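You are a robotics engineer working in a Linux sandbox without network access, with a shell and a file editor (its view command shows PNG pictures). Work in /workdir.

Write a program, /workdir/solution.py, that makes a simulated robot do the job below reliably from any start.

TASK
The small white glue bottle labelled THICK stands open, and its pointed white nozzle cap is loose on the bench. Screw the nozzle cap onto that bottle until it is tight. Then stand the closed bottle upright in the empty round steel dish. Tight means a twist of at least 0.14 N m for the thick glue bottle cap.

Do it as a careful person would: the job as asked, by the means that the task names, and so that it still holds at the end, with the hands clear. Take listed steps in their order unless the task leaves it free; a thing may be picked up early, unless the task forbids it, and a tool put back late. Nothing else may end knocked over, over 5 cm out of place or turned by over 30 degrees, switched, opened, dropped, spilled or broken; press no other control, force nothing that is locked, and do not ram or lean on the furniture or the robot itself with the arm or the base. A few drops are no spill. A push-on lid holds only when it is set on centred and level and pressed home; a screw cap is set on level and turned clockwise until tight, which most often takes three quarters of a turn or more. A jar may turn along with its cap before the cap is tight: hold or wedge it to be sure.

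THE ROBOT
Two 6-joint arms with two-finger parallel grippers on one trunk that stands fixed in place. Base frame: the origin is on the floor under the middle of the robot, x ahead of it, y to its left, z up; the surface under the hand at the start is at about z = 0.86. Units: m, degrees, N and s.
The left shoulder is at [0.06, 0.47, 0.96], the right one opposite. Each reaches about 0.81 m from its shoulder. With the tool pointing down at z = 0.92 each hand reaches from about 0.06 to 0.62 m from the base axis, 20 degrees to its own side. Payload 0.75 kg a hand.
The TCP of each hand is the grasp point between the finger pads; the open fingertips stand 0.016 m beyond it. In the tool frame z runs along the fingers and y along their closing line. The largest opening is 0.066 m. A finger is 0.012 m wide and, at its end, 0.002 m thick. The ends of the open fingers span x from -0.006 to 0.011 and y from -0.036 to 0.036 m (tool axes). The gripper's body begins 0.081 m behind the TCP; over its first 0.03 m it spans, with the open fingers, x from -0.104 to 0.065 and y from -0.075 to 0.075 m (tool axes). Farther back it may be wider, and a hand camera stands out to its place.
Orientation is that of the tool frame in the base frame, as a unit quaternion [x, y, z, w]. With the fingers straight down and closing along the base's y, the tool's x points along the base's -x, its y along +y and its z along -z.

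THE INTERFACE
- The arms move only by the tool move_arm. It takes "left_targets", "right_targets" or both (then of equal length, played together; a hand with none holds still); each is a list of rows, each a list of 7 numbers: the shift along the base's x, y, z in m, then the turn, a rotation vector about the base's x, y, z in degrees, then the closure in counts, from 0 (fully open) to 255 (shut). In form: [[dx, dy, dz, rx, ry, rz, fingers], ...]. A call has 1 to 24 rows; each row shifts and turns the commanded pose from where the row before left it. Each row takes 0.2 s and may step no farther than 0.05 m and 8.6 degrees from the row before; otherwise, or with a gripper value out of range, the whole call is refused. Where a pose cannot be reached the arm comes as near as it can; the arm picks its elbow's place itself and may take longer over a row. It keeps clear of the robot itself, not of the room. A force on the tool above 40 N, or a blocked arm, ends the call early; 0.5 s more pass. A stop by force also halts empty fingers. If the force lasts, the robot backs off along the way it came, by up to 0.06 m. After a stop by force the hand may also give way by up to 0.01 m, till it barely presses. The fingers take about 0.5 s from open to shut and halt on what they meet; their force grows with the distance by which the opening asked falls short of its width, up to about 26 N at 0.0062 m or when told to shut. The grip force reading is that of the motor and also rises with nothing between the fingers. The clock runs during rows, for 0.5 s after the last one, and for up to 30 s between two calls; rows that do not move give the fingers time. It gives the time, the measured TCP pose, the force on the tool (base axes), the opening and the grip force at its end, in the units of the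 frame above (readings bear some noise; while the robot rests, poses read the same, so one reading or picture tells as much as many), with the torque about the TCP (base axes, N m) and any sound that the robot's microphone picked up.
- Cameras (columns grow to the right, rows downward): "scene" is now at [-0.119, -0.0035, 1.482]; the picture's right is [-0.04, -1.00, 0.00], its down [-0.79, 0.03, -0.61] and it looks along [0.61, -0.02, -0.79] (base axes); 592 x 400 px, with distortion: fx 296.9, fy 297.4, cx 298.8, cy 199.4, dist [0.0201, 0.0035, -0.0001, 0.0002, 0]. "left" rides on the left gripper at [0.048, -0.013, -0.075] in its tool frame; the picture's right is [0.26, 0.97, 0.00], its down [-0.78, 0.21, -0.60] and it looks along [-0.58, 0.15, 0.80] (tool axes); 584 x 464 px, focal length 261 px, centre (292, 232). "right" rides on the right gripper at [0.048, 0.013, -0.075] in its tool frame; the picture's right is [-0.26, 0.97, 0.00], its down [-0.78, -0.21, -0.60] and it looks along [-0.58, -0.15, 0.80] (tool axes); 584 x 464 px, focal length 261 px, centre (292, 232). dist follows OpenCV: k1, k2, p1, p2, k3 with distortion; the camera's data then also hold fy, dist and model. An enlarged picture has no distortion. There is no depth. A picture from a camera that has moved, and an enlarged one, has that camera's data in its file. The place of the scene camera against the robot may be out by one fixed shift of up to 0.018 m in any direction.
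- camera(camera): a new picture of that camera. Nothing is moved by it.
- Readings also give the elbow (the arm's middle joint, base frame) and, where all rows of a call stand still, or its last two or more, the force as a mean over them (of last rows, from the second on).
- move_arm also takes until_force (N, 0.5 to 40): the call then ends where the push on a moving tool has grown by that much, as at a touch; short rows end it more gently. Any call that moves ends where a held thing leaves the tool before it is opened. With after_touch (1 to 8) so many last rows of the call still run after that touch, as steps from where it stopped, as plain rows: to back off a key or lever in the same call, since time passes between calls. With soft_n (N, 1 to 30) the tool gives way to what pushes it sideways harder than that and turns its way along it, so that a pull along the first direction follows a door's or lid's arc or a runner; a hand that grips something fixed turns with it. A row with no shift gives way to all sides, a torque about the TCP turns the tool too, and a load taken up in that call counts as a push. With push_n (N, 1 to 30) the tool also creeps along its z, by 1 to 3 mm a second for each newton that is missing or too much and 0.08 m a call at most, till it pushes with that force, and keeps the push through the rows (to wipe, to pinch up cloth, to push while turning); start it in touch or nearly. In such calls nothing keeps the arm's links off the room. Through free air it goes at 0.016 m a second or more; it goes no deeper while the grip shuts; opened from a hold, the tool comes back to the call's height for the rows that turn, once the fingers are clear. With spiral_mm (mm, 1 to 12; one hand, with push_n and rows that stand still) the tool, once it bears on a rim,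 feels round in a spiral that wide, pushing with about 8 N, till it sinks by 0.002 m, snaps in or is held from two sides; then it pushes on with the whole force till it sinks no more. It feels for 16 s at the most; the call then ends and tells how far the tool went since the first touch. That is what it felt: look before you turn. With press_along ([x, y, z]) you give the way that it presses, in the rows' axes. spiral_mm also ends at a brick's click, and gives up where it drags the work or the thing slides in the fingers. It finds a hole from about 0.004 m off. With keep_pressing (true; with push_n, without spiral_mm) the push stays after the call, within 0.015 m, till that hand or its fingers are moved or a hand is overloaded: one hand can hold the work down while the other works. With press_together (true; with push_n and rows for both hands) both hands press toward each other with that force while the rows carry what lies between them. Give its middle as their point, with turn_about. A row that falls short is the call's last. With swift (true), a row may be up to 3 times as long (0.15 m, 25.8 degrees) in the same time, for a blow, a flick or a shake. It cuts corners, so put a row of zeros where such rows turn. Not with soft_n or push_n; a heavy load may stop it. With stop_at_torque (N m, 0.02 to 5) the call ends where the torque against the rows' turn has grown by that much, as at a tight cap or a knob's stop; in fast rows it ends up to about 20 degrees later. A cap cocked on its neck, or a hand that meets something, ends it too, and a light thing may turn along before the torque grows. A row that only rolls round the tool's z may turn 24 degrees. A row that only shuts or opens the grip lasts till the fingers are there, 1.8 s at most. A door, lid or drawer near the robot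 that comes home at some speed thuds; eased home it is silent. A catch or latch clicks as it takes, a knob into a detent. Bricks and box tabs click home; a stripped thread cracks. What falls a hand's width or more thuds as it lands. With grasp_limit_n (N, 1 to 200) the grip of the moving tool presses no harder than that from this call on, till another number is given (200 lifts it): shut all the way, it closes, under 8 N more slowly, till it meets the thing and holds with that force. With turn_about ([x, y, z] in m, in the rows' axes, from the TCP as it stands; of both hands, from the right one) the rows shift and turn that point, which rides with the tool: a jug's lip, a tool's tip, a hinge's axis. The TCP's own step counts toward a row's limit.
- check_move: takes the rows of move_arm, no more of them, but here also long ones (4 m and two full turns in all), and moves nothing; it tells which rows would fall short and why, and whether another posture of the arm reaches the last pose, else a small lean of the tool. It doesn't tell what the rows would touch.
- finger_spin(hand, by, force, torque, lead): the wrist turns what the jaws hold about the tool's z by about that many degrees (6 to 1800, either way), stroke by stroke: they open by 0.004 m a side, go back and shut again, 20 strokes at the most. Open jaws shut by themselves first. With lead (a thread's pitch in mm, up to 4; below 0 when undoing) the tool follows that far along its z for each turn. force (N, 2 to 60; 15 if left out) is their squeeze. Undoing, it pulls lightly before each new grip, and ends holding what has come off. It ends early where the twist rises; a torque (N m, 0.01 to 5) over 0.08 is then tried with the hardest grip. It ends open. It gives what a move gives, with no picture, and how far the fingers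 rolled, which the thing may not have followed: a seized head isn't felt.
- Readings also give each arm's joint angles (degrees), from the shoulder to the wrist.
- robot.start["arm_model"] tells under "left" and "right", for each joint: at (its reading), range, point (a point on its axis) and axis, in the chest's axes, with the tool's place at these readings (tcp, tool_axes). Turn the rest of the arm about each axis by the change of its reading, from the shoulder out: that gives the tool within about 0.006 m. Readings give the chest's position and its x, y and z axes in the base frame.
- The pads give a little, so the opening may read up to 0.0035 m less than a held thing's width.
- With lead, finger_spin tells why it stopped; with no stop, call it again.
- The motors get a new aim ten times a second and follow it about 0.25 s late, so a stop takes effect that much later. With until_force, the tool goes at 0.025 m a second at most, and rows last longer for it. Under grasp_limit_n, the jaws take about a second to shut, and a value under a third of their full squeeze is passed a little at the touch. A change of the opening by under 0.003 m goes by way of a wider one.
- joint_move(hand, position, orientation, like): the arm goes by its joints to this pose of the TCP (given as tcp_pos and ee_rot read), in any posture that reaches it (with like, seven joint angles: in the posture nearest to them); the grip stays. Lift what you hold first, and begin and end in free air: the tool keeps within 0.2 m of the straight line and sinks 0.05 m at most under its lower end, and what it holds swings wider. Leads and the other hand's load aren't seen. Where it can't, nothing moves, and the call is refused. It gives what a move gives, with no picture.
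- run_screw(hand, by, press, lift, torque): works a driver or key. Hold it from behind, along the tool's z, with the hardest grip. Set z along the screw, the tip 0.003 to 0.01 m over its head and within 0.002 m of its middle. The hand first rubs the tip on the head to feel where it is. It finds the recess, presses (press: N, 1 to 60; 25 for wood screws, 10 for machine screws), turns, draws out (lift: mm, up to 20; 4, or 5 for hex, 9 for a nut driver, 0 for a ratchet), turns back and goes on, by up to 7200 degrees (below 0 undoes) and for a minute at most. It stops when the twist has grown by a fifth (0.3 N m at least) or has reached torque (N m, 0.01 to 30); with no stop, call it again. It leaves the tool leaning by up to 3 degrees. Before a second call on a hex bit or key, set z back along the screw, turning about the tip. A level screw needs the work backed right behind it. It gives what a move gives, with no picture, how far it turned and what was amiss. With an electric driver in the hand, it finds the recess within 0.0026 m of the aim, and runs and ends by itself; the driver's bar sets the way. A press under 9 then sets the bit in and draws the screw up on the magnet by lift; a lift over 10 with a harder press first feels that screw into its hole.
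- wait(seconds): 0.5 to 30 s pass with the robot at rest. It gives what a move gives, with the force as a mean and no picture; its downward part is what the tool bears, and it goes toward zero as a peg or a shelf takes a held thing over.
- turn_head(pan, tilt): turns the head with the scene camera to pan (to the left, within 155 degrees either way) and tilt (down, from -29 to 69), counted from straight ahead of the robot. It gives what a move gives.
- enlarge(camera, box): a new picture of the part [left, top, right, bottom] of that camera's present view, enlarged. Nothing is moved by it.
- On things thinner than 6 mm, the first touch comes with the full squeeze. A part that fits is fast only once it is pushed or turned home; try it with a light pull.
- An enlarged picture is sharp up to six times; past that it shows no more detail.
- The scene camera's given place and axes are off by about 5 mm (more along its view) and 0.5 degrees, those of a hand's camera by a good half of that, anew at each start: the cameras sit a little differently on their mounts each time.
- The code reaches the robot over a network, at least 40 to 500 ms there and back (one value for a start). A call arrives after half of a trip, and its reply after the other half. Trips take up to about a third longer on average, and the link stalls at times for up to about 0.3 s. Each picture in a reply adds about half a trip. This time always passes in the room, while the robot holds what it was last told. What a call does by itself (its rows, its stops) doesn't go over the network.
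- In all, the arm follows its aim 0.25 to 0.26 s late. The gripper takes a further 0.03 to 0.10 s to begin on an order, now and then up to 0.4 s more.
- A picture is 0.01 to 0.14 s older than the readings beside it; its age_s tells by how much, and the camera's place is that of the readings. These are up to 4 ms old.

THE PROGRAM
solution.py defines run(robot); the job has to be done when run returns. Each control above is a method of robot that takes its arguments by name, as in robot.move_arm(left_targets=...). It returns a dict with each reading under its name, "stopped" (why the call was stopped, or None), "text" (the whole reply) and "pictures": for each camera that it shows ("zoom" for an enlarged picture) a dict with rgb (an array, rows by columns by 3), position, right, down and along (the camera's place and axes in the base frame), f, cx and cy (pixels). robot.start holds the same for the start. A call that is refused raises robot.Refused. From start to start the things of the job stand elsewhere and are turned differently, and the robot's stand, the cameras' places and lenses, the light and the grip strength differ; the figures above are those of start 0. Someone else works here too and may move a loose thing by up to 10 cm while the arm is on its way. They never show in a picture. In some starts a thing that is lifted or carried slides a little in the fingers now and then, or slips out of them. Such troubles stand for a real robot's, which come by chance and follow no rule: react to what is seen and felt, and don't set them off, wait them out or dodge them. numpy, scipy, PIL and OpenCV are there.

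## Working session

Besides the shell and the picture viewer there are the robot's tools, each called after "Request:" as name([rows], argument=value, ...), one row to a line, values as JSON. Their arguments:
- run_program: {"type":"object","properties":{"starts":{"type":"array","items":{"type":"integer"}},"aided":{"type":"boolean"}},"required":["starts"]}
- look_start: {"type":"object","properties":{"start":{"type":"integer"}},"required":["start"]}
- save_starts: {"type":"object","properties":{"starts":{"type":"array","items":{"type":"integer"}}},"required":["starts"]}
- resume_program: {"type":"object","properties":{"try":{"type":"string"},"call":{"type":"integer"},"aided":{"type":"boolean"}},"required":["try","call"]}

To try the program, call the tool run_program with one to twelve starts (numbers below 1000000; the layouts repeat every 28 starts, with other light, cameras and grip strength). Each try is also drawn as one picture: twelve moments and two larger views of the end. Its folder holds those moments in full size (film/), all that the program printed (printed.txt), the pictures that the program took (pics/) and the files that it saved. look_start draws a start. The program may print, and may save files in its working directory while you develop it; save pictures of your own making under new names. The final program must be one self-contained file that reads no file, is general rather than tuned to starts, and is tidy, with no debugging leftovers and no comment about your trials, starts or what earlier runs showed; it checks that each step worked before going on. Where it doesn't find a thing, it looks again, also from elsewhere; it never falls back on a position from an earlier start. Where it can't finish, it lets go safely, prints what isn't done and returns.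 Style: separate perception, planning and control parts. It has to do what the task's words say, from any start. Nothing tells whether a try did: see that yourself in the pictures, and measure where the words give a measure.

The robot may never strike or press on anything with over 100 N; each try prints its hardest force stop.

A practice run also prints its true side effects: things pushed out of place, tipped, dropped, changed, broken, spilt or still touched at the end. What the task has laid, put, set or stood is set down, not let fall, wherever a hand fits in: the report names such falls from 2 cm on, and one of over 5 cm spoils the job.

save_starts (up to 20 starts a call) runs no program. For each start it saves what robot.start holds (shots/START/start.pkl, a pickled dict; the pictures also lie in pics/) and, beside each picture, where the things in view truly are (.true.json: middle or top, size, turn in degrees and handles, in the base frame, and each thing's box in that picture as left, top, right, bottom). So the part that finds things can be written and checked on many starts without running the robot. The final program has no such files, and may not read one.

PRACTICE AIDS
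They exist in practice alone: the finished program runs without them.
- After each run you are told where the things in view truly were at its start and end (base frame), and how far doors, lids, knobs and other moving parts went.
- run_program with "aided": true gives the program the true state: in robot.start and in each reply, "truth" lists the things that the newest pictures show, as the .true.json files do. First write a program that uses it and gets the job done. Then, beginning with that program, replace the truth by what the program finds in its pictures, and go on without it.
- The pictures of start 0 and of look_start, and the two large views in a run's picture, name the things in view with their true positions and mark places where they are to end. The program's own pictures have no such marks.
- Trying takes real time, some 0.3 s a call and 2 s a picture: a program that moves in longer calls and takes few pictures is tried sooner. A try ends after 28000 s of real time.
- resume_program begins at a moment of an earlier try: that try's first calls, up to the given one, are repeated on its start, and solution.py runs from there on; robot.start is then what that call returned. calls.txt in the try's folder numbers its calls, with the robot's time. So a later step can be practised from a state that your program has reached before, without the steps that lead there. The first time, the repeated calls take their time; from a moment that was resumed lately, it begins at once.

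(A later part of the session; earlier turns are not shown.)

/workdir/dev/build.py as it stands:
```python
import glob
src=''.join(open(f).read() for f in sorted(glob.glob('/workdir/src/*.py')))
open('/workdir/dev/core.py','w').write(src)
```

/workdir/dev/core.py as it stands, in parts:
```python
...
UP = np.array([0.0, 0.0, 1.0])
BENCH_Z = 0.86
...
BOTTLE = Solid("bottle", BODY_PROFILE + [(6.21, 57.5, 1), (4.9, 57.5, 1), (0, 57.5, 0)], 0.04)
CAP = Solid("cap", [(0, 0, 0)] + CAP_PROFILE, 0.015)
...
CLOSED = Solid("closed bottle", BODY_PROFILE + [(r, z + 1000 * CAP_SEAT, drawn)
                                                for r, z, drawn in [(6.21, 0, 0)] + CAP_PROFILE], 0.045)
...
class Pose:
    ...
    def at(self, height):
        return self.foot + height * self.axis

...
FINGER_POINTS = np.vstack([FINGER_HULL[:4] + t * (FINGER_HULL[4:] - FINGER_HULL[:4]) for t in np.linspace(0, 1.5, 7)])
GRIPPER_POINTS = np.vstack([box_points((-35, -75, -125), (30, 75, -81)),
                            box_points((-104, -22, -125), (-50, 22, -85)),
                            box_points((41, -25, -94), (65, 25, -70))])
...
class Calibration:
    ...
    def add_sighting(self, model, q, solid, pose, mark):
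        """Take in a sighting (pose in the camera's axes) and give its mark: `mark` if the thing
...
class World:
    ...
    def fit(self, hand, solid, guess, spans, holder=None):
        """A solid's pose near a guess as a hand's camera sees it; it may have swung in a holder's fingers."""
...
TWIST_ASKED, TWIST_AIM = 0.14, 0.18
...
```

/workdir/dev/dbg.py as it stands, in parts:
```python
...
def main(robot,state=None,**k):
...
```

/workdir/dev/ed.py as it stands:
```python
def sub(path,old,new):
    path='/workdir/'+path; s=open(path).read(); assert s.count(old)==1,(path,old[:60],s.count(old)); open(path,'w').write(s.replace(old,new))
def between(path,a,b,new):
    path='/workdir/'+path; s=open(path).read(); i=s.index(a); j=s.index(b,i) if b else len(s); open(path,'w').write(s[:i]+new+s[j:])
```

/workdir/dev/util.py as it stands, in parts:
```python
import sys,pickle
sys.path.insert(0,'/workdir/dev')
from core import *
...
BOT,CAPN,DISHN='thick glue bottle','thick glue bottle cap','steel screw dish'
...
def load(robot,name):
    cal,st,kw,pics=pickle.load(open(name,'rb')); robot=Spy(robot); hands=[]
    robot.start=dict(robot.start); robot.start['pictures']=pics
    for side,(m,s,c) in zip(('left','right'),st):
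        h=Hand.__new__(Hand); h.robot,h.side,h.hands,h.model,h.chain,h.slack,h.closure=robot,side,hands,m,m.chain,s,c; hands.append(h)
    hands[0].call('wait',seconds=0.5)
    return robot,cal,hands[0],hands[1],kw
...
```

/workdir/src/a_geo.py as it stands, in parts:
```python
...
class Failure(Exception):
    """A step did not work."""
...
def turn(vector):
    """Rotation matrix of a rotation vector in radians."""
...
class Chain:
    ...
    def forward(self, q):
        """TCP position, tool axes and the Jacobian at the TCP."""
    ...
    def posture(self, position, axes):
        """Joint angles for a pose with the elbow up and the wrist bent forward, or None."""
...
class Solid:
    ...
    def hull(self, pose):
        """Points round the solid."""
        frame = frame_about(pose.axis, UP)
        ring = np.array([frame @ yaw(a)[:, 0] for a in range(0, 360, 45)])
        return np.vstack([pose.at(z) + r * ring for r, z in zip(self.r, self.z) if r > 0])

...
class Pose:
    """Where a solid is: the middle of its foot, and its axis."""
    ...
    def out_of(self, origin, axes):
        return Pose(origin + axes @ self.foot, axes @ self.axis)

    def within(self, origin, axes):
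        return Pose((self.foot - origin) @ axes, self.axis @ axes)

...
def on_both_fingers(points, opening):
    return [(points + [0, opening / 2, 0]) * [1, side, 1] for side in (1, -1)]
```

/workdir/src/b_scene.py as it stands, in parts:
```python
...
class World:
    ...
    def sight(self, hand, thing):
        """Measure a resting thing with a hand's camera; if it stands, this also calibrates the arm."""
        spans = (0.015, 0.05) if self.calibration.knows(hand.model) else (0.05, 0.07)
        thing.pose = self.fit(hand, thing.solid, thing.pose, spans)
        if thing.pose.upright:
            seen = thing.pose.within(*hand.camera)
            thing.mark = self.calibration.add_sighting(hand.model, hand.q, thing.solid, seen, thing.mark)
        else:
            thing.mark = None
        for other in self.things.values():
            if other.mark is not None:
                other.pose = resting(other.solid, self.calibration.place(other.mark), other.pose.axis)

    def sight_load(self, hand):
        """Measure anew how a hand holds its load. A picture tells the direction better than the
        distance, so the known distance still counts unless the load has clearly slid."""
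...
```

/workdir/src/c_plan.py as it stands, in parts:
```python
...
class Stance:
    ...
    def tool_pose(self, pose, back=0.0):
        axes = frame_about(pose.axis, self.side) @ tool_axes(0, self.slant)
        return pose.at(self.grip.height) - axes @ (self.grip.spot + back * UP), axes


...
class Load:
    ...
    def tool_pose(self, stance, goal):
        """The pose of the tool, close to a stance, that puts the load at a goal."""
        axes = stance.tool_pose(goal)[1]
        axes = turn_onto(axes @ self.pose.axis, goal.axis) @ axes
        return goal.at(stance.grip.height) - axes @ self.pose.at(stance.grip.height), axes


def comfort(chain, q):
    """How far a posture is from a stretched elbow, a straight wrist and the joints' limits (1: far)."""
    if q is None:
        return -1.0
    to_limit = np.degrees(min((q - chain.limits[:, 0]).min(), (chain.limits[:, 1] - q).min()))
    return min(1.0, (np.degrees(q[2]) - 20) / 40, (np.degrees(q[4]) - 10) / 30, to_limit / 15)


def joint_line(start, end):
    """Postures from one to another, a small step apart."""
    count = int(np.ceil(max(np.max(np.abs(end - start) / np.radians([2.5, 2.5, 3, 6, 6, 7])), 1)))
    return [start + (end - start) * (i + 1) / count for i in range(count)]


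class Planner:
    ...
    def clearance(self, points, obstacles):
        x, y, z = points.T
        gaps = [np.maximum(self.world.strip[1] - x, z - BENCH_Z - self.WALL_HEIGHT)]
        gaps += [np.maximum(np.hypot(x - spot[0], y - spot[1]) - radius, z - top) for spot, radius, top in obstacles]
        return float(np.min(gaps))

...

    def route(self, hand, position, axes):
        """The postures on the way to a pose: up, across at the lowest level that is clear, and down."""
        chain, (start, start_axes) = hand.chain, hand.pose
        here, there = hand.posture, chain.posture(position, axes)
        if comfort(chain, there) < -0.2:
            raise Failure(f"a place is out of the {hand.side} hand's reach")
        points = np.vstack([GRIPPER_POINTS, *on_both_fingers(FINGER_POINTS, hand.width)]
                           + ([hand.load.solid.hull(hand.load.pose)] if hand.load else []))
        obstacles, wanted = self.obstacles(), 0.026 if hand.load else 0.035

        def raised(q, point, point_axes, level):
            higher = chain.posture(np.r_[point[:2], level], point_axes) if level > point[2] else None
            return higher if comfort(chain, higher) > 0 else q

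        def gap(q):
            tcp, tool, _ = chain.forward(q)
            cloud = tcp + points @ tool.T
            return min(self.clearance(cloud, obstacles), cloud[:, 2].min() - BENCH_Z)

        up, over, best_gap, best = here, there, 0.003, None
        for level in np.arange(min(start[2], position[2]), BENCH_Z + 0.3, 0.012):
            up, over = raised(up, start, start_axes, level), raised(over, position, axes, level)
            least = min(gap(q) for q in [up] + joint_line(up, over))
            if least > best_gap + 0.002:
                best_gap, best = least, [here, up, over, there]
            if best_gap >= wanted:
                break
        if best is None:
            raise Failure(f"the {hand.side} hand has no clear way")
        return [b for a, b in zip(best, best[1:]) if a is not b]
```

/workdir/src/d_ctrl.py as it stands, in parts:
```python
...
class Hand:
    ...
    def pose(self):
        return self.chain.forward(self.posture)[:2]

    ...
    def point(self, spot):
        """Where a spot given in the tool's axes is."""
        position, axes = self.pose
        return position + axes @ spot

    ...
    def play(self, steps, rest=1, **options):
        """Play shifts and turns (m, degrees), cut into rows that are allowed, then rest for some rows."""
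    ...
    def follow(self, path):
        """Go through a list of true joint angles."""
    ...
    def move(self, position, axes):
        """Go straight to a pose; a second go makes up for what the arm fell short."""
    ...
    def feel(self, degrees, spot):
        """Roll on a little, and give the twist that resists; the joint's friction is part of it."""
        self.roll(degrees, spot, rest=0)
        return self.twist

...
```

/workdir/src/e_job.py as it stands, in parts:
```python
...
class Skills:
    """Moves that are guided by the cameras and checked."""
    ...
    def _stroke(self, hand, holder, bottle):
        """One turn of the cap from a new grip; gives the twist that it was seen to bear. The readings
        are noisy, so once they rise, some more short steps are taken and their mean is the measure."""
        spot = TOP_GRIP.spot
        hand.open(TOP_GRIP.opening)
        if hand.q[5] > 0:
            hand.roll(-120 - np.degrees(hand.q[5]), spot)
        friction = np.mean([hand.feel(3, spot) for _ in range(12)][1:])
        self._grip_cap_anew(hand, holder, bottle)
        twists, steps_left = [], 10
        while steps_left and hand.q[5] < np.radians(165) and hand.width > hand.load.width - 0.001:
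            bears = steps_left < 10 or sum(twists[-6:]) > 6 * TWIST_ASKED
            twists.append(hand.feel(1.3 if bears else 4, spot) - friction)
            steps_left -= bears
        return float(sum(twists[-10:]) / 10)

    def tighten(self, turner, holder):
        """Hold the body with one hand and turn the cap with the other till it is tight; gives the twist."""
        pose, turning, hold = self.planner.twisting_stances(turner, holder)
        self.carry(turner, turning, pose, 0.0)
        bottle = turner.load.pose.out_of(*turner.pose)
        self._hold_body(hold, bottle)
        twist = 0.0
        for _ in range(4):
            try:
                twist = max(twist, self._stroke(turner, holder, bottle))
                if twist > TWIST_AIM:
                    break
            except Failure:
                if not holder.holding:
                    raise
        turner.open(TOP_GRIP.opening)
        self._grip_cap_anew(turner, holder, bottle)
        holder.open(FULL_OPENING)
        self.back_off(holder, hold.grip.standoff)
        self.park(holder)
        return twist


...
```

```bash
cd /workdir && awk '/^\[1[5-9][0-9] |^\[2/' runs/035_start3/log.txt | cut -c1-230; echo; sed -n 5,22p runs/035_start14/log.txt | cut -c1-200; for s in 3 5 6 8 9 10 11 12 14 15 17 44; do echo -n "$s: "; awk '/_lift_bottle/{exit} /lower/{printf "%s ", $0}' runs/035_start$s/log.txt | grep -o "lower \[[^]]*\]" | tr -s ' ' | tr '\n' ' '; echo; done; grep -h "travel.*miss" runs/035_*/log.txt | sed 's/.*miss \[//; s/\].*//' | awk '{s+=$3*$3; n++; if($3<m)m=$3; if($3>M)M=$3} END{print sqrt(s/n), m, M}'
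```

```text
[20 t]   fit cap span 0.015 q 0.96 share 1.00 shift [-0.34 -0.1  -0.03] dtilt 0.1 err [-11.63   7.2   -0.08] truetilt 0
[20 t] sight mark 4 cost 11 off [-0.41  0.01  0.16  3.82  1.87 -4.62] err [-11.7    7.32   0.4 ] truetilt 0
[24 t37.4] home_in [0.57 0.25 0.37]
[25 t39.8] shut right w 16.4 f 23.4
[25 t39.8] pick cap slant 90 ease 1.00 w 16.4 foot [ 0.96  0.03 17.23]
[28 t46.6] travel right to [250.45 -58.53 959.82] miss [ 0.67 -0.07 -1.45] q [ 65.  20.  81.  -4.  76. -86.]
[29 t]   fit cap span 0.008 q 0.80 share 0.77 shift [-0.15  0.33 -0.95] dtilt 0.2 err [-13.26   6.29   0.5 ] truetilt 0
[29 t] sight_load foot [ 1.03 -0.04 17.6 ] axis [-0.  0. -1.] w 16.4
[152 t185.9] travel right to [286.43   2.03 958.08] miss [ 1.16 -0.77 -5.28] q [65. 34. 59. -3. 83.  9.]
[153 t]   fit closed bottle span 0.008 q 0.95 share 0.81 shift [ 0.25  0.44 -0.75] dtilt 0.5 err [-12.43   6.33  -0.01] truetilt 1
[153 t] sight_load foot [ 4.58 -0.33 68.16] axis [-0.04  0.   -1.  ] w 16.7
[163 t197.6] lower [0.01 0.73 0.06] <n0.1,0.7,7.6 n-0.3,0.2,4.4 n-0.6,-0.4,2.2 n-0.2,0.3,1.9 n-0.1,0.2,0.2 n-0.0,0.6,0.2 n0.0,0.7,0.2 n0.1,0.8,0.1 n0.0,0.7,0.1> tilt 1.1 F [8.0, 16.5, 15.2]
[168 t210.1] travel right to [ 225.29 -469.8  1050.  ] miss [-2.77  0.3   4.22] q [  0. -38. 124.  -4.  92.   5.]
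[168 t210.1] --- survey
[171 t] _best_find dish up=True dish 0.92 [267.83  97.68] [0. 0. 1.] err [-14.17   8.68   0.75] truetilt 0
[171 t] _best_find bottle up=True closed bottle 0.72 [287.59   2.64] [0. 0. 1.] err [-10.41   7.64   0.  ] truetilt 0
[171 t] transfer left slant 75 ease 1.00 goal [0.27 0.1  0.86] [0. 0. 1.]
[175 t222.7] travel left to [276.06  22.61 994.49] miss [ 0.34  0.39 -0.39] q [65. 18. 80. -1. 67.  5.]
[176 t] _best_find closed bottle up=True closed bottle 0.63 [288.32   2.76] [0. 0. 1.] err [-9.68  7.76  0.  ] truetilt 0
[177 t]   fit closed bottle span 0.05 q 0.97 share 1.00 shift [  9.69 -10.72   5.1 ] dtilt 1.7 err [-0.78 -3.56  5.11] truetilt 0
[177 t] sight mark 6 cost 18 off [ 0.41  0.13  0.37 -0.79  0.98 -0.46] err [-3.83  3.    0.18] truetilt 0
[179 t]   fit closed bottle span 0.015 q 0.95 share 1.00 shift [-1.05 -0.76 -0.59] dtilt 0.4 err [-4.94  2.32 -0.41] truetilt 0
[179 t] sight mark 6 cost 21 off [ 0.02  0.    0.49 -0.1   0.77 -3.39] err [-3.87  2.29  0.46] truetilt 0
[181 t]   fit closed bottle span 0.015 q 0.94 share 1.00 shift [ 0.65 -0.39 -0.79] dtilt 0.5 err [-3.31  2.   -0.32] truetilt 0
[181 t] sight mark 6 cost 27 off [ 0.08 -0.15  0.72 -0.26  0.51 -3.05] err [-3.59  2.18  0.39] truetilt 0
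[183 t231.5] home_in [ 0.21  0.3  -0.28]
[184 t234.5] shut left w 28.5 f 15.4
[184 t234.5] pick bottle slant 75 ease 1.00 w 28.5 foot [12.56  0.23 34.51]
[185 t236.6] travel FAIL the closed bottle slipped out of the left hand
[189 t247.3] travel left to [ 230.88  470.2  1050.  ] miss [-3.97 -3.06  1.57] q [  1. -37. 123.   0.  92.   4.]
[189 t247.3] --- survey
[192 t] _best_find dish up=True dish 0.93 [273.89  94.4 ] [0. 0. 1.] err [-8.11  5.4   0.75] truetilt 0
[192 t] _best_find bottle up=True closed bottle 0.65 [298.79  -2.06] [0. 0. 1.] err [-5.21  3.94  0.  ] truetilt 0
[192 t] transfer left slant 75 ease 1.00 goal [0.27 0.09 0.86] [0. 0. 1.]
[196 t260.4] travel left to [287.26  17.9  994.49] miss [-0.13 -0.38 -1.13] q [63. 20. 76. -0. 68.  7.]
[197 t] _best_find closed bottle up=True closed bottle 0.62 [298.72  -2.62] [0. 0. 1.] err [-5.28  3.38  0.  ] truetilt 0
[198 t]   fit closed bottle span 0.015 q 0.96 share 1.00 shift [ 0.78 -1.89  1.8 ] dtilt 0.1 err [-4.44  2.01  1.8 ] truetilt 0
[198 t] sight mark 8 cost 34 off [ 0.07 -0.24  0.9  -0.29  0.45 -3.06] err [-4.23  2.37  0.4 ] truetilt 0
[200 t]   fit closed bottle span 0.015 q 0.96 share 1.00 shift [-0.19  0.24 -0.21] dtilt 0.1 err [-4.44  2.61  0.19] truetilt 0
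[200 t] sight mark 8 cost 35 off [ 0.09 -0.28  0.9  -0.29  0.5  -3.08] err [-4.56  2.54  0.67] truetilt 0
[202 t]   fit closed bottle span 0.015 q 0.95 share 1.00 shift [ 0.19 -0.26  0.15] dtilt 0.3 err [-4.4   2.34  0.82] truetilt 0
[202 t] sight mark 8 cost 37 off [ 0.07 -0.24  0.89 -0.31  0.4  -3.02] err [-4.06  2.23  0.47] truetilt 0
[205 t269.4] home_in [-1.09  0.06  0.37]
[206 t272.6] shut left w 29.3 f 14.9
[206 t272.6] pick bottle slant 75 ease 1.00 w 29.3 foot [13.43 -0.23 34.2 ]
[208 t277.0] travel left to [276.29  90.93 949.04] miss [ 0.58 -1.21  1.5 ] q [ 60.   9. 101.   0.  53.   3.]
[209 t]   fit closed bottle span 0.008 q 0.86 share 0.93 shift [ 0.66 -0.54 -0.47] dtilt 0.1 err [-3.38  3.11 -0.5 ] truetilt 0
[209 t] sight_load foot [13.04  0.04 34.32] axis [-0.27 -0.   -0.96] w 29.3
[210 t] _best_find dish up=True dish 0.72 [276.7   94.38] [0. 0. 1.] err [-5.3   5.38  0.75] truetilt 0
[211 t]   fit dish span 0.015 q 0.45 share 0.71 shift [ 3.68 -2.73 -3.99] dtilt 2.2 err [-4.19  2.07 -2.77] truetilt 0
[212 t]   fit dish span 0.05 q 0.57 share 0.71 shift [ 3.74 -2.91 -4.31] dtilt 2.5 err [-4.16  1.91 -3.08] truetilt 0
[212 t] sight mark 7 cost 75 off [-0.04  0.12  0.45 -0.29  0.45 -3.14] err [-3.4   1.82  0.54] truetilt 0
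[227 t296.8] lower [ 0.12 -0.68 -1.86] <n-0.1,-0.7,2.1 n0.3,-1.6,1.6 n0.8,-1.7,0.9 n0.9,-1.6,0.3 n0.7,-1.3,0.3 n0.6,-1.2,0.2 n0.7,-0.8,-0.2 n0.4,-0.8,-0.8 n0.1,-0.7,-1.9> tilt 1.1 F [6.7, -10.7, 16.0]
[233 t310.9] travel left to [ 234.08  470.2  1050.  ] miss [ 0.38 -1.76  0.63] q [  1. -36. 123.   0.  92.   4.]
[233 t310.9] --- survey
[236 t] _best_find dish up=True dish 0.79 [276.76  91.79] [0. 0. 1.] err [-5.24  2.79  0.75] truetilt 0
[236 t] _best_find bottle up=True closed bottle 0.64 [282.88  94.09] [0. 0. 1.] err [ 0.88  5.09 -4.  ] truetilt 0

[9 t] --- survey
[12 t] _best_find dish up=True dish 0.93 [369.05 161.2 ] [0. 0. 1.] err [15.05 17.2   0.75] truetilt 0
[12 t] _best_find bottle up=True bottle 0.68 [511.72  69.09] [0. 0. 1.] err [21.72 16.09 -0.25] truetilt 0
[12 t] _best_find cap up=True cap 0.80 [417.74 -67.27] [0. 0. 1.] err [17.74 12.73  0.32] truetilt 0
[12 t] transfer left slant 45 ease 0.97 goal [ 0.38 -0.14  0.86] [0. 0. 1.]
[15 t30.1] travel left to [441.01  69.09 969.37] miss [ 0.99 -0.39  3.33] q [ 59.  25.  83. -47.  55.  81.]
[16 t] _best_find bottle up=True None
[17 t]   fit bottle span 0.05 q 0.94 share 0.96 shift [-24.64  -7.98  -6.44] dtilt 3.0 err [-3.37  7.73 -6.68] truetilt 0
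[17 t] sight mark 3 cost 8 off [-0.67  0.09 -0.   -2.86 -0.01 -0.55] err [10.49 15.82  0.03] truetilt 0
[19 t]   fit bottle span 0.015 q 0.26 share 0.85 shift [-17.38   4.31  -9.18] dtilt 3.1 err [ 23.63 -62.48  -9.13] truetilt 0
[20 t]   fit bottle span 0.05 q 0.56 share 0.96 shift [ 22.3  -18.88  42.56] dtilt 5.0 err [ 64.75 -86.25  42.63] truetilt 0
[20 t] sight mark None cost 8 off [-0.67  0.09 -0.   -2.86 -0.01 -0.55] err [ 64.75 -86.25  42.63] truetilt 0
[22 t]   fit bottle span 0.015 q 0.49 share 0.96 shift [ -9.51 -13.98   8.15] dtilt 1.6 err [  54.92 -100.24   50.76] truetilt 0
[23 t]   fit bottle span 0.05 q 0.43 share 0.61 shift [-15.39 -58.4  -25.11] dtilt 3.0 err [  48.86 -144.32   17.49] truetilt 0
[23 t] sight FAIL the left camera does not show the bottle where it should be
[23 t] pick FAIL the left camera does not show the bottle where it should be
[28 t51.1] travel left to [ 290.08  470.1  1050.  ] miss [ 0.26 -1.93  5.31] q [  1. -25. 115.   4.  89.   1.]
[28 t51.1] --- survey
3: lower [ 0.25 0.02 -4.69] 
5: lower [1.52 0.17 2.4 ] lower [ 0.06 -0.25 -5.1 ] 
6: lower [ 0.35 0.51 -5.16] 
8: lower [ 2.04 1.22 -1.53] lower [ 0.72 0.32 -5.22] 
9: lower [ 0.67 0.07 -5.31] 
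10: lower [1.02 1.19 0.16] lower [-0.23 -0.21 -4.46] 
11: lower [-0.18 0.14 -4.37] 
12: lower [1.24 0.82 1.15] lower [ 0.52 -0.57 -5.25] 
14: lower [ 0.38 -1.22 -1.05] lower [-0.49 -0.16 -4.74] 
15: lower [ 1.01 1.22 -1.06] lower [ 0.8 0.11 -4. ] 
17: lower [ 0.73 1.39 -0.85] lower [-0.76 0.18 -4.43] 
44: lower [ 0.69 -0.51 0.14] lower [-0.17 -1.21 -4.77] 
2.71074 -8.22 6.18
```

```bash
cd /workdir && for s in 5 8 10 12 14 15 17 44; do echo "== $s"; awk '/_lift_bottle/{exit} /pick cap/{f=1} f' runs/035_start$s/log.txt | grep "lower\|fit bottle\|sight_load" | tail -7 | cut -c1-200 | sed 's/truetilt.*//; s/span [0-9.]* //; s/share [0-9.]* //' | tr -s ' '; done
```

```text
== 5
[70 t] sight_load foot [ 1.24 -0.08 17.59] axis [ 0. -0.01 -1. ] w 16.3
[72 t] fit bottle q 0.96 shift [0.16 2.09 0.3 ] dtilt 0.1 err [-6.03 1.58 0.21] 
[74 t] sight_load foot [ 1.2 -0.05 17.66] axis [ 0. -0.01 -1. ] w 16.3
[75 t] fit bottle q 0.97 shift [ 0.18 -0.17 0.31] dtilt 0.1 err [-6.03 1.34 0.27] 
[83 t121.7] lower [ 0.06 -0.25 -5.1 ] <n-0.9,0.2,9.4 n-0.5,0.4,5.6 n-0.2,0.7,4.6 n-0.4,0.7,2.4 n-0.5,-0.4,0.3 n-0.4,-0.6,-1.6 n-0.0,-0.1,-2.3 n0.1,-0.3,-5.1> tilt 0.3 F [3.7, 2.2, 7.0]
== 8
[67 t] sight_load foot [ 1.02 -0.05 17.75] axis [-0. -0.01 -1. ] w 16.1
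[69 t] fit bottle q 0.95 shift [-0.17 1.6 -0.02] dtilt 0.3 err [-2.48 4.42 -0.88] 
[71 t] sight_load foot [ 0.92 -0.06 17.95] axis [-0. -0.01 -1. ] w 16.1
[72 t] fit bottle q 0.94 shift [-0.21 -0.08 -0.34] dtilt 0.2 err [-3. 4.07 -1.37] 
[80 t106.0] lower [ 0.72 0.32 -5.22] <n-0.9,0.6,8.9 n-0.4,0.7,4.3 n0.4,0.3,3.8 n-0.5,-0.7,-0.6 n-0.4,-0.8,-0.7 n0.3,-0.1,-0.7 n0.6,0.2,-2.8 n0.7,0.3,-5.2> tilt 0.5 F [1.9, 1.8, 5.6]
== 10
[72 t] sight_load foot [ 1.81 -0.1 17.66] axis [-0.01 -0.01 -1. ] w 16.1
[74 t] fit bottle q 0.96 shift [-1.41 1.9 -0.05] dtilt 0.1 err [ 2.58 0.07 -0.6 ] 
[76 t] sight_load foot [ 1.76 -0.12 17.76] axis [-0.01 -0.01 -1. ] w 16.1
[77 t] fit bottle q 0.97 shift [0.12 0.22 0.47] dtilt 0.1 err [ 2.24 0.87 -0.11] 
[86 t127.8] lower [-0.23 -0.21 -4.46] <n0.0,-0.5,14.1 n-0.2,-0.3,11.5 n0.3,0.3,8.4 n0.6,0.4,4.7 n-0.0,-0.3,1.9 n-0.0,-0.4,0.4 n-0.2,-0.4,-1.3 n0.5,0.1,-2.5 n-0.2,-0.2,-4.5> tilt 0.5 F [4.7, 3.1, 6.3]
== 12
[65 t] sight_load foot [ 0.72 -0.04 17.51] axis [-0.01 -0.01 -1. ] w 16.4
[67 t] fit bottle q 0.93 shift [-1.69 1.72 0.44] dtilt 0.7 err [ 4.04 -1.67 -0.45] 
[69 t] sight_load foot [ 0.55 -0.05 17.64] axis [-0.01 -0.01 -1. ] w 16.4
[70 t] fit bottle q 0.96 shift [ 0.31 -0.42 0.82] dtilt 0.2 err [ 3.78 -0.52 0.35] 
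[79 t120.5] lower [ 0.52 -0.57 -5.25] <n0.8,0.7,14.9 n-0.8,0.7,9.6 n-0.5,1.0,8.7 n-0.7,0.8,5.5 n-0.9,0.7,2.1 n-0.1,0.3,1.5 n-0.2,-0.5,-1.3 n0.4,-0.4,-3.4 n0.5,-0.6,-5.2> tilt 0.2 F [4.7, 4.5, 9.0]
== 14
[83 t] sight_load foot [ 1.92 -0.18 17.31] axis [-0. -0. -1.] w 16.5
[85 t] fit bottle q 0.92 shift [ 1.63 -0.51 0.44] dtilt 0.4 err [4.71 8.03 0.16] 
[87 t] sight_load foot [ 1.89 -0.1 17.65] axis [-0.01 -0.01 -1. ] w 16.5
[88 t] fit bottle q 0.95 shift [-0.15 0.3 0.17] dtilt 0.2 err [3.12 7.85 0.08] 
[95 t147.0] lower [-0.49 -0.16 -4.74] <n1.3,-1.1,10.5 n1.2,-0.9,7.1 n0.1,-1.1,2.7 n0.2,-0.2,2.6 n0.1,0.1,-0.1 n0.2,-0.1,-2.9 n-0.5,-0.2,-4.7> tilt 0.9 F [3.3, 3.1, 4.7]
== 15
[60 t] sight_load foot [ 1.62 -0.27 18.31] axis [-0. -0. -1.] w 16.4
[62 t] fit bottle q 0.97 shift [-1.57 1.35 0.41] dtilt 0.2 err [-3.99 2.06 -0.77] 
[64 t] sight_load foot [ 1.63 -0.34 18.3 ] axis [-0. 0. -1.] w 16.4
[65 t] fit bottle q 0.97 shift [-0.24 -0.22 -0.12] dtilt 0.1 err [-4.64 2.51 -0.94] 
[73 t101.1] lower [ 0.8 0.11 -4. ] <n-0.5,1.2,9.1 n-1.3,0.8,5.1 n-0.6,0.2,4.8 n0.4,0.3,3.1 n0.1,0.1,1.2 n0.1,-0.1,-1.1 n0.1,-0.2,-2.8 n0.8,0.1,-4.0> tilt 0.6 F [1.3, 1.0, 5.3]
== 17
[67 t] sight_load foot [ 0.79 -0.28 18.28] axis [-0.01 0.01 -1. ] w 16.4
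[69 t] fit bottle q 0.93 shift [ 0.57 0.74 -0.87] dtilt 1.5 err [ 0.98 1.66 -1.68] 
[71 t] sight_load foot [ 0.56 -0.42 18.26] axis [ 0.01 0.02 -1. ] w 16.4
[72 t] fit bottle q 0.92 shift [ 0.33 -0.18 -0.17] dtilt 0.5 err [-1.1 2.78 -1.38] 
[81 t112.6] lower [-0.76 0.18 -4.43] <n-0.1,-0.8,11.3 n1.0,0.5,11.2 n0.2,0.0,6.8 n0.4,0.5,5.4 n-0.4,0.1,2.5 n0.0,0.5,2.0 n0.1,0.7,-0.3 n-0.5,0.2,-2.6 n-0.8,0.2,-4.4> tilt 1.4 F [1.0, 1.4, 4.7]
== 44
[33 t] fit bottle q 0.93 shift [-1.05 0.21 -0.1 ] dtilt 0.3 err [-7.67 3.43 -1.02] 
[35 t] sight_load foot [ 1.24 -0.27 19.21] axis [ 0. 0.01 -1. ] w 16.6
[36 t] fit bottle q 0.93 shift [-0.1 -0.1 0.19] dtilt 0.1 err [-6.91 3.43 -0.64] 
[45 t61.6] lower [ 0.69 -0.51 0.14] <n-1.4,-0.2,7.6 n-1.5,-0.0,5.0 n-0.6,0.0,2.8 n-0.5,-0.1,3.0 n0.4,0.2,0.8 n0.8,0.5,0.5 n0.6,0.5,-0.1 n0.8,-0.2,0.3 n0.7,-0.5,0.1> tilt 0.9 F [15.4, 19.2, 5.8]
[49 t] sight_load foot [ 1.18 -0.3 19.35] axis [-0. 0. -1.] w 16.6
[50 t] fit bottle q 0.93 shift [-0.56 -0.39 -0.32] dtilt 0.1 err [-7.27 3.23 -1.18] 
[58 t74.2] lower [-0.17 -1.21 -4.77] <n-0.1,0.4,8.6 n0.3,1.0,9.8 n0.6,1.4,6.5 n-0.6,-0.0,1.6 n-0.3,-0.3,1.7 n0.8,0.1,2.0 n0.3,-0.4,-1.4 n0.5,-0.1,-1.8 n-0.2,-1.2,-4.8> tilt 1.1 F [13.8, 18.3, 3.2]
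```

```bash
cd /workdir && cat > /tmp/e.py <<'EOF'
import sys; sys.path.insert(0,'/workdir/dev')
from ed import *
a,b,s,c,d,e=[f'src/{n}.py' for n in 'a_geo b_perc b_scene c_plan d_ctrl e_job'.split()]
between(s,'        thing.pose = self.fit(hand, thing.solid','        for other in self.things.values():','''        pose = self.fit(hand, thing.solid, thing.pose, spans)
        if thing.pose.upright:
            seen = pose.within(*hand.camera)
            thing.mark = self.calibration.add_sighting(hand.model, hand.q, thing.solid, seen, thing.mark)
            plausible = thing.mark is not None
        else:
            thing.mark = None
            plausible = not pose.upright and abs(pose.at(thing.solid.anchor)[2] - BENCH_Z - 0.015) < 0.025
        if not plausible:
            raise Failure(f"the {thing.solid.name} is not where it was")
        thing.pose = pose
''')
between(c,'    def route(self',None,'''    def route(self, hand, position, axes):
        """The postures on the way to a pose: up, across and down. Things may have been moved, so the way
        across lies higher than they stand if it can, and else as clear of their known places as can be."""
        chain, (start, start_axes) = hand.chain, hand.pose
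        here, there = hand.posture, chain.posture(position, axes)
        if comfort(chain, there) < -0.2:
            raise Failure(f"a place is out of the {hand.side} hand's reach")
        points = np.vstack([GRIPPER_POINTS, *on_both_fingers(FINGER_POINTS, hand.width)]
                           + ([hand.load.solid.hull(hand.load.pose)] if hand.load else []))
        obstacles = self.obstacles()
        tallest = max(top for _, _, top in obstacles) if hand.load and obstacles else BENCH_Z + CLOSED.height

        def raised(q, point, point_axes, level):
            higher = chain.posture(np.r_[point[:2], level], point_axes) if level > point[2] else None
            return higher if comfort(chain, higher) > 0 else q

        def gaps(q):
            tcp, tool, _ = chain.forward(q)
            cloud = tcp + points @ tool.T
            lowest = cloud[:, 2].min()
            return min(self.clearance(cloud, obstacles), lowest - BENCH_Z, 0.022), min(lowest - tallest, 0.012)

        up, over, best_merit, best = here, there, -np.inf, None
        for level in np.arange(min(start[2], position[2]), BENCH_Z + 0.3, 0.008):
            up, over = raised(up, start, start_axes, level), raised(over, position, axes, level)
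            clear, above = np.min([gaps(q) for q in [up] + joint_line(up, over)], axis=0)
            if clear > 0.003 and clear + above / 4 > best_merit + 0.001:
                best_merit, best = clear + above / 4, [here, up, over, there]
            if best_merit > 0.0239:
                break
        if best is None:
            raise Failure(f"the {hand.side} hand has no clear way")
        return [b for a, b in zip(best, best[1:]) if a is not b]
''')
sub(e,'friction = np.mean([hand.feel(3, spot) for _ in range(12)][1:])','free = [hand.feel(3, spot) for _ in range(12)][1:]')
between(e,'        twists, steps_left = [], 10','    def tighten','''        twists, steps_left = free[:], 10
        while steps_left and hand.q[5] < np.radians(165) and hand.width > hand.load.width - 0.001:
            bears = steps_left < 10 or np.mean(twists[-6:]) - np.mean(free) > TWIST_ASKED
            twists.append(hand.feel(1.3 if bears else 4, spot))
            steps_left -= bears
        return float(np.percentile(twists[-10:], 30) - np.percentile(free, 30))

''')
sub(e,'''gives the twist that it was seen to bear. The readings
        are noisy, so once they rise, some more short steps are taken and their mean is the measure."""''','''gives the twist that it was seen to bear. The wrist sticks
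        at times and then reads high, so the measure is the lower readings of some short last steps,
        against those of the wrist turning freely."""''')
EOF
python3 /tmp/e.py && python3 dev/build.py && cat > dev/x_drop.py <<'EOF'
"""practice: let go of a load in mid-air to exercise the recovery"""
import sys,os,re; sys.path.insert(0,'/workdir/dev'); import dbg
from util import *
dbg.TRACE=4
MODES=dict(cap=(CAP,1),open=(BOTTLE,1),closed_r=(CLOSED,1),closed_l=(CLOSED,2),closed_dish=(CLOSED,3))
def setup(mode,share,tilt=0):
    solid,nth=MODES[mode]; count=[0]
    carry=Skills.carry
    def c(s,hand,stance,goal,height):
        if hand.load.solid is solid:
            count[0]+=1
            if count[0]==nth:
                way=s.planner.route(hand,*hand.load.tool_pose(stance,Pose(goal.foot+height*UP,goal.axis)))
                path=[q for a,b in zip([hand.posture]+way,way) for q in joint_line(a,b)]
                hand.follow(path[:max(2,int(share*len(path)))])
                if tilt:
                    p,A=hand.pose; hand.move(p+0.005*UP,turn(np.radians(tilt)*A[:,1])@A)
                dbg.log('DROP',mode,'foot',hand.load.pose.out_of(*hand.pose).foot*1000)
                hand.closure=0; hand.play([],rest=3); hand.closure=255; hand.play([],rest=6)
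        carry(s,hand,stance,goal,height)
    Skills.carry=c
def pick(robot,table):
    c=[t for t in robot.start['truth'] if t['name']==BOT][0]['centre']
    key=min(table,key=lambda k:np.hypot(k[0]-c[0],k[1]-c[1])); dbg.log('MODE',table[key]); setup(*table[key])
EOF
cat > solution.py <<'EOF'
import sys; sys.path.insert(0,'/workdir/dev'); import dbg, x_drop
T={(.264,-.068):('cap',.6,20),(.259,.024):('closed_r',1.0),(.295,-.014):('closed_l',.8,-25),(.405,-.127):('cap',.3,-20),
   (.455,-.139):('open',.7,25),(.517,-.003):('open',.5,-25),(.401,-.075):('closed_dish',1.0,25),(.443,-.035):('closed_r',.8)}
def run(robot): x_drop.pick(robot,T); dbg.main(robot)
EOF
```

```text
(no output)
```

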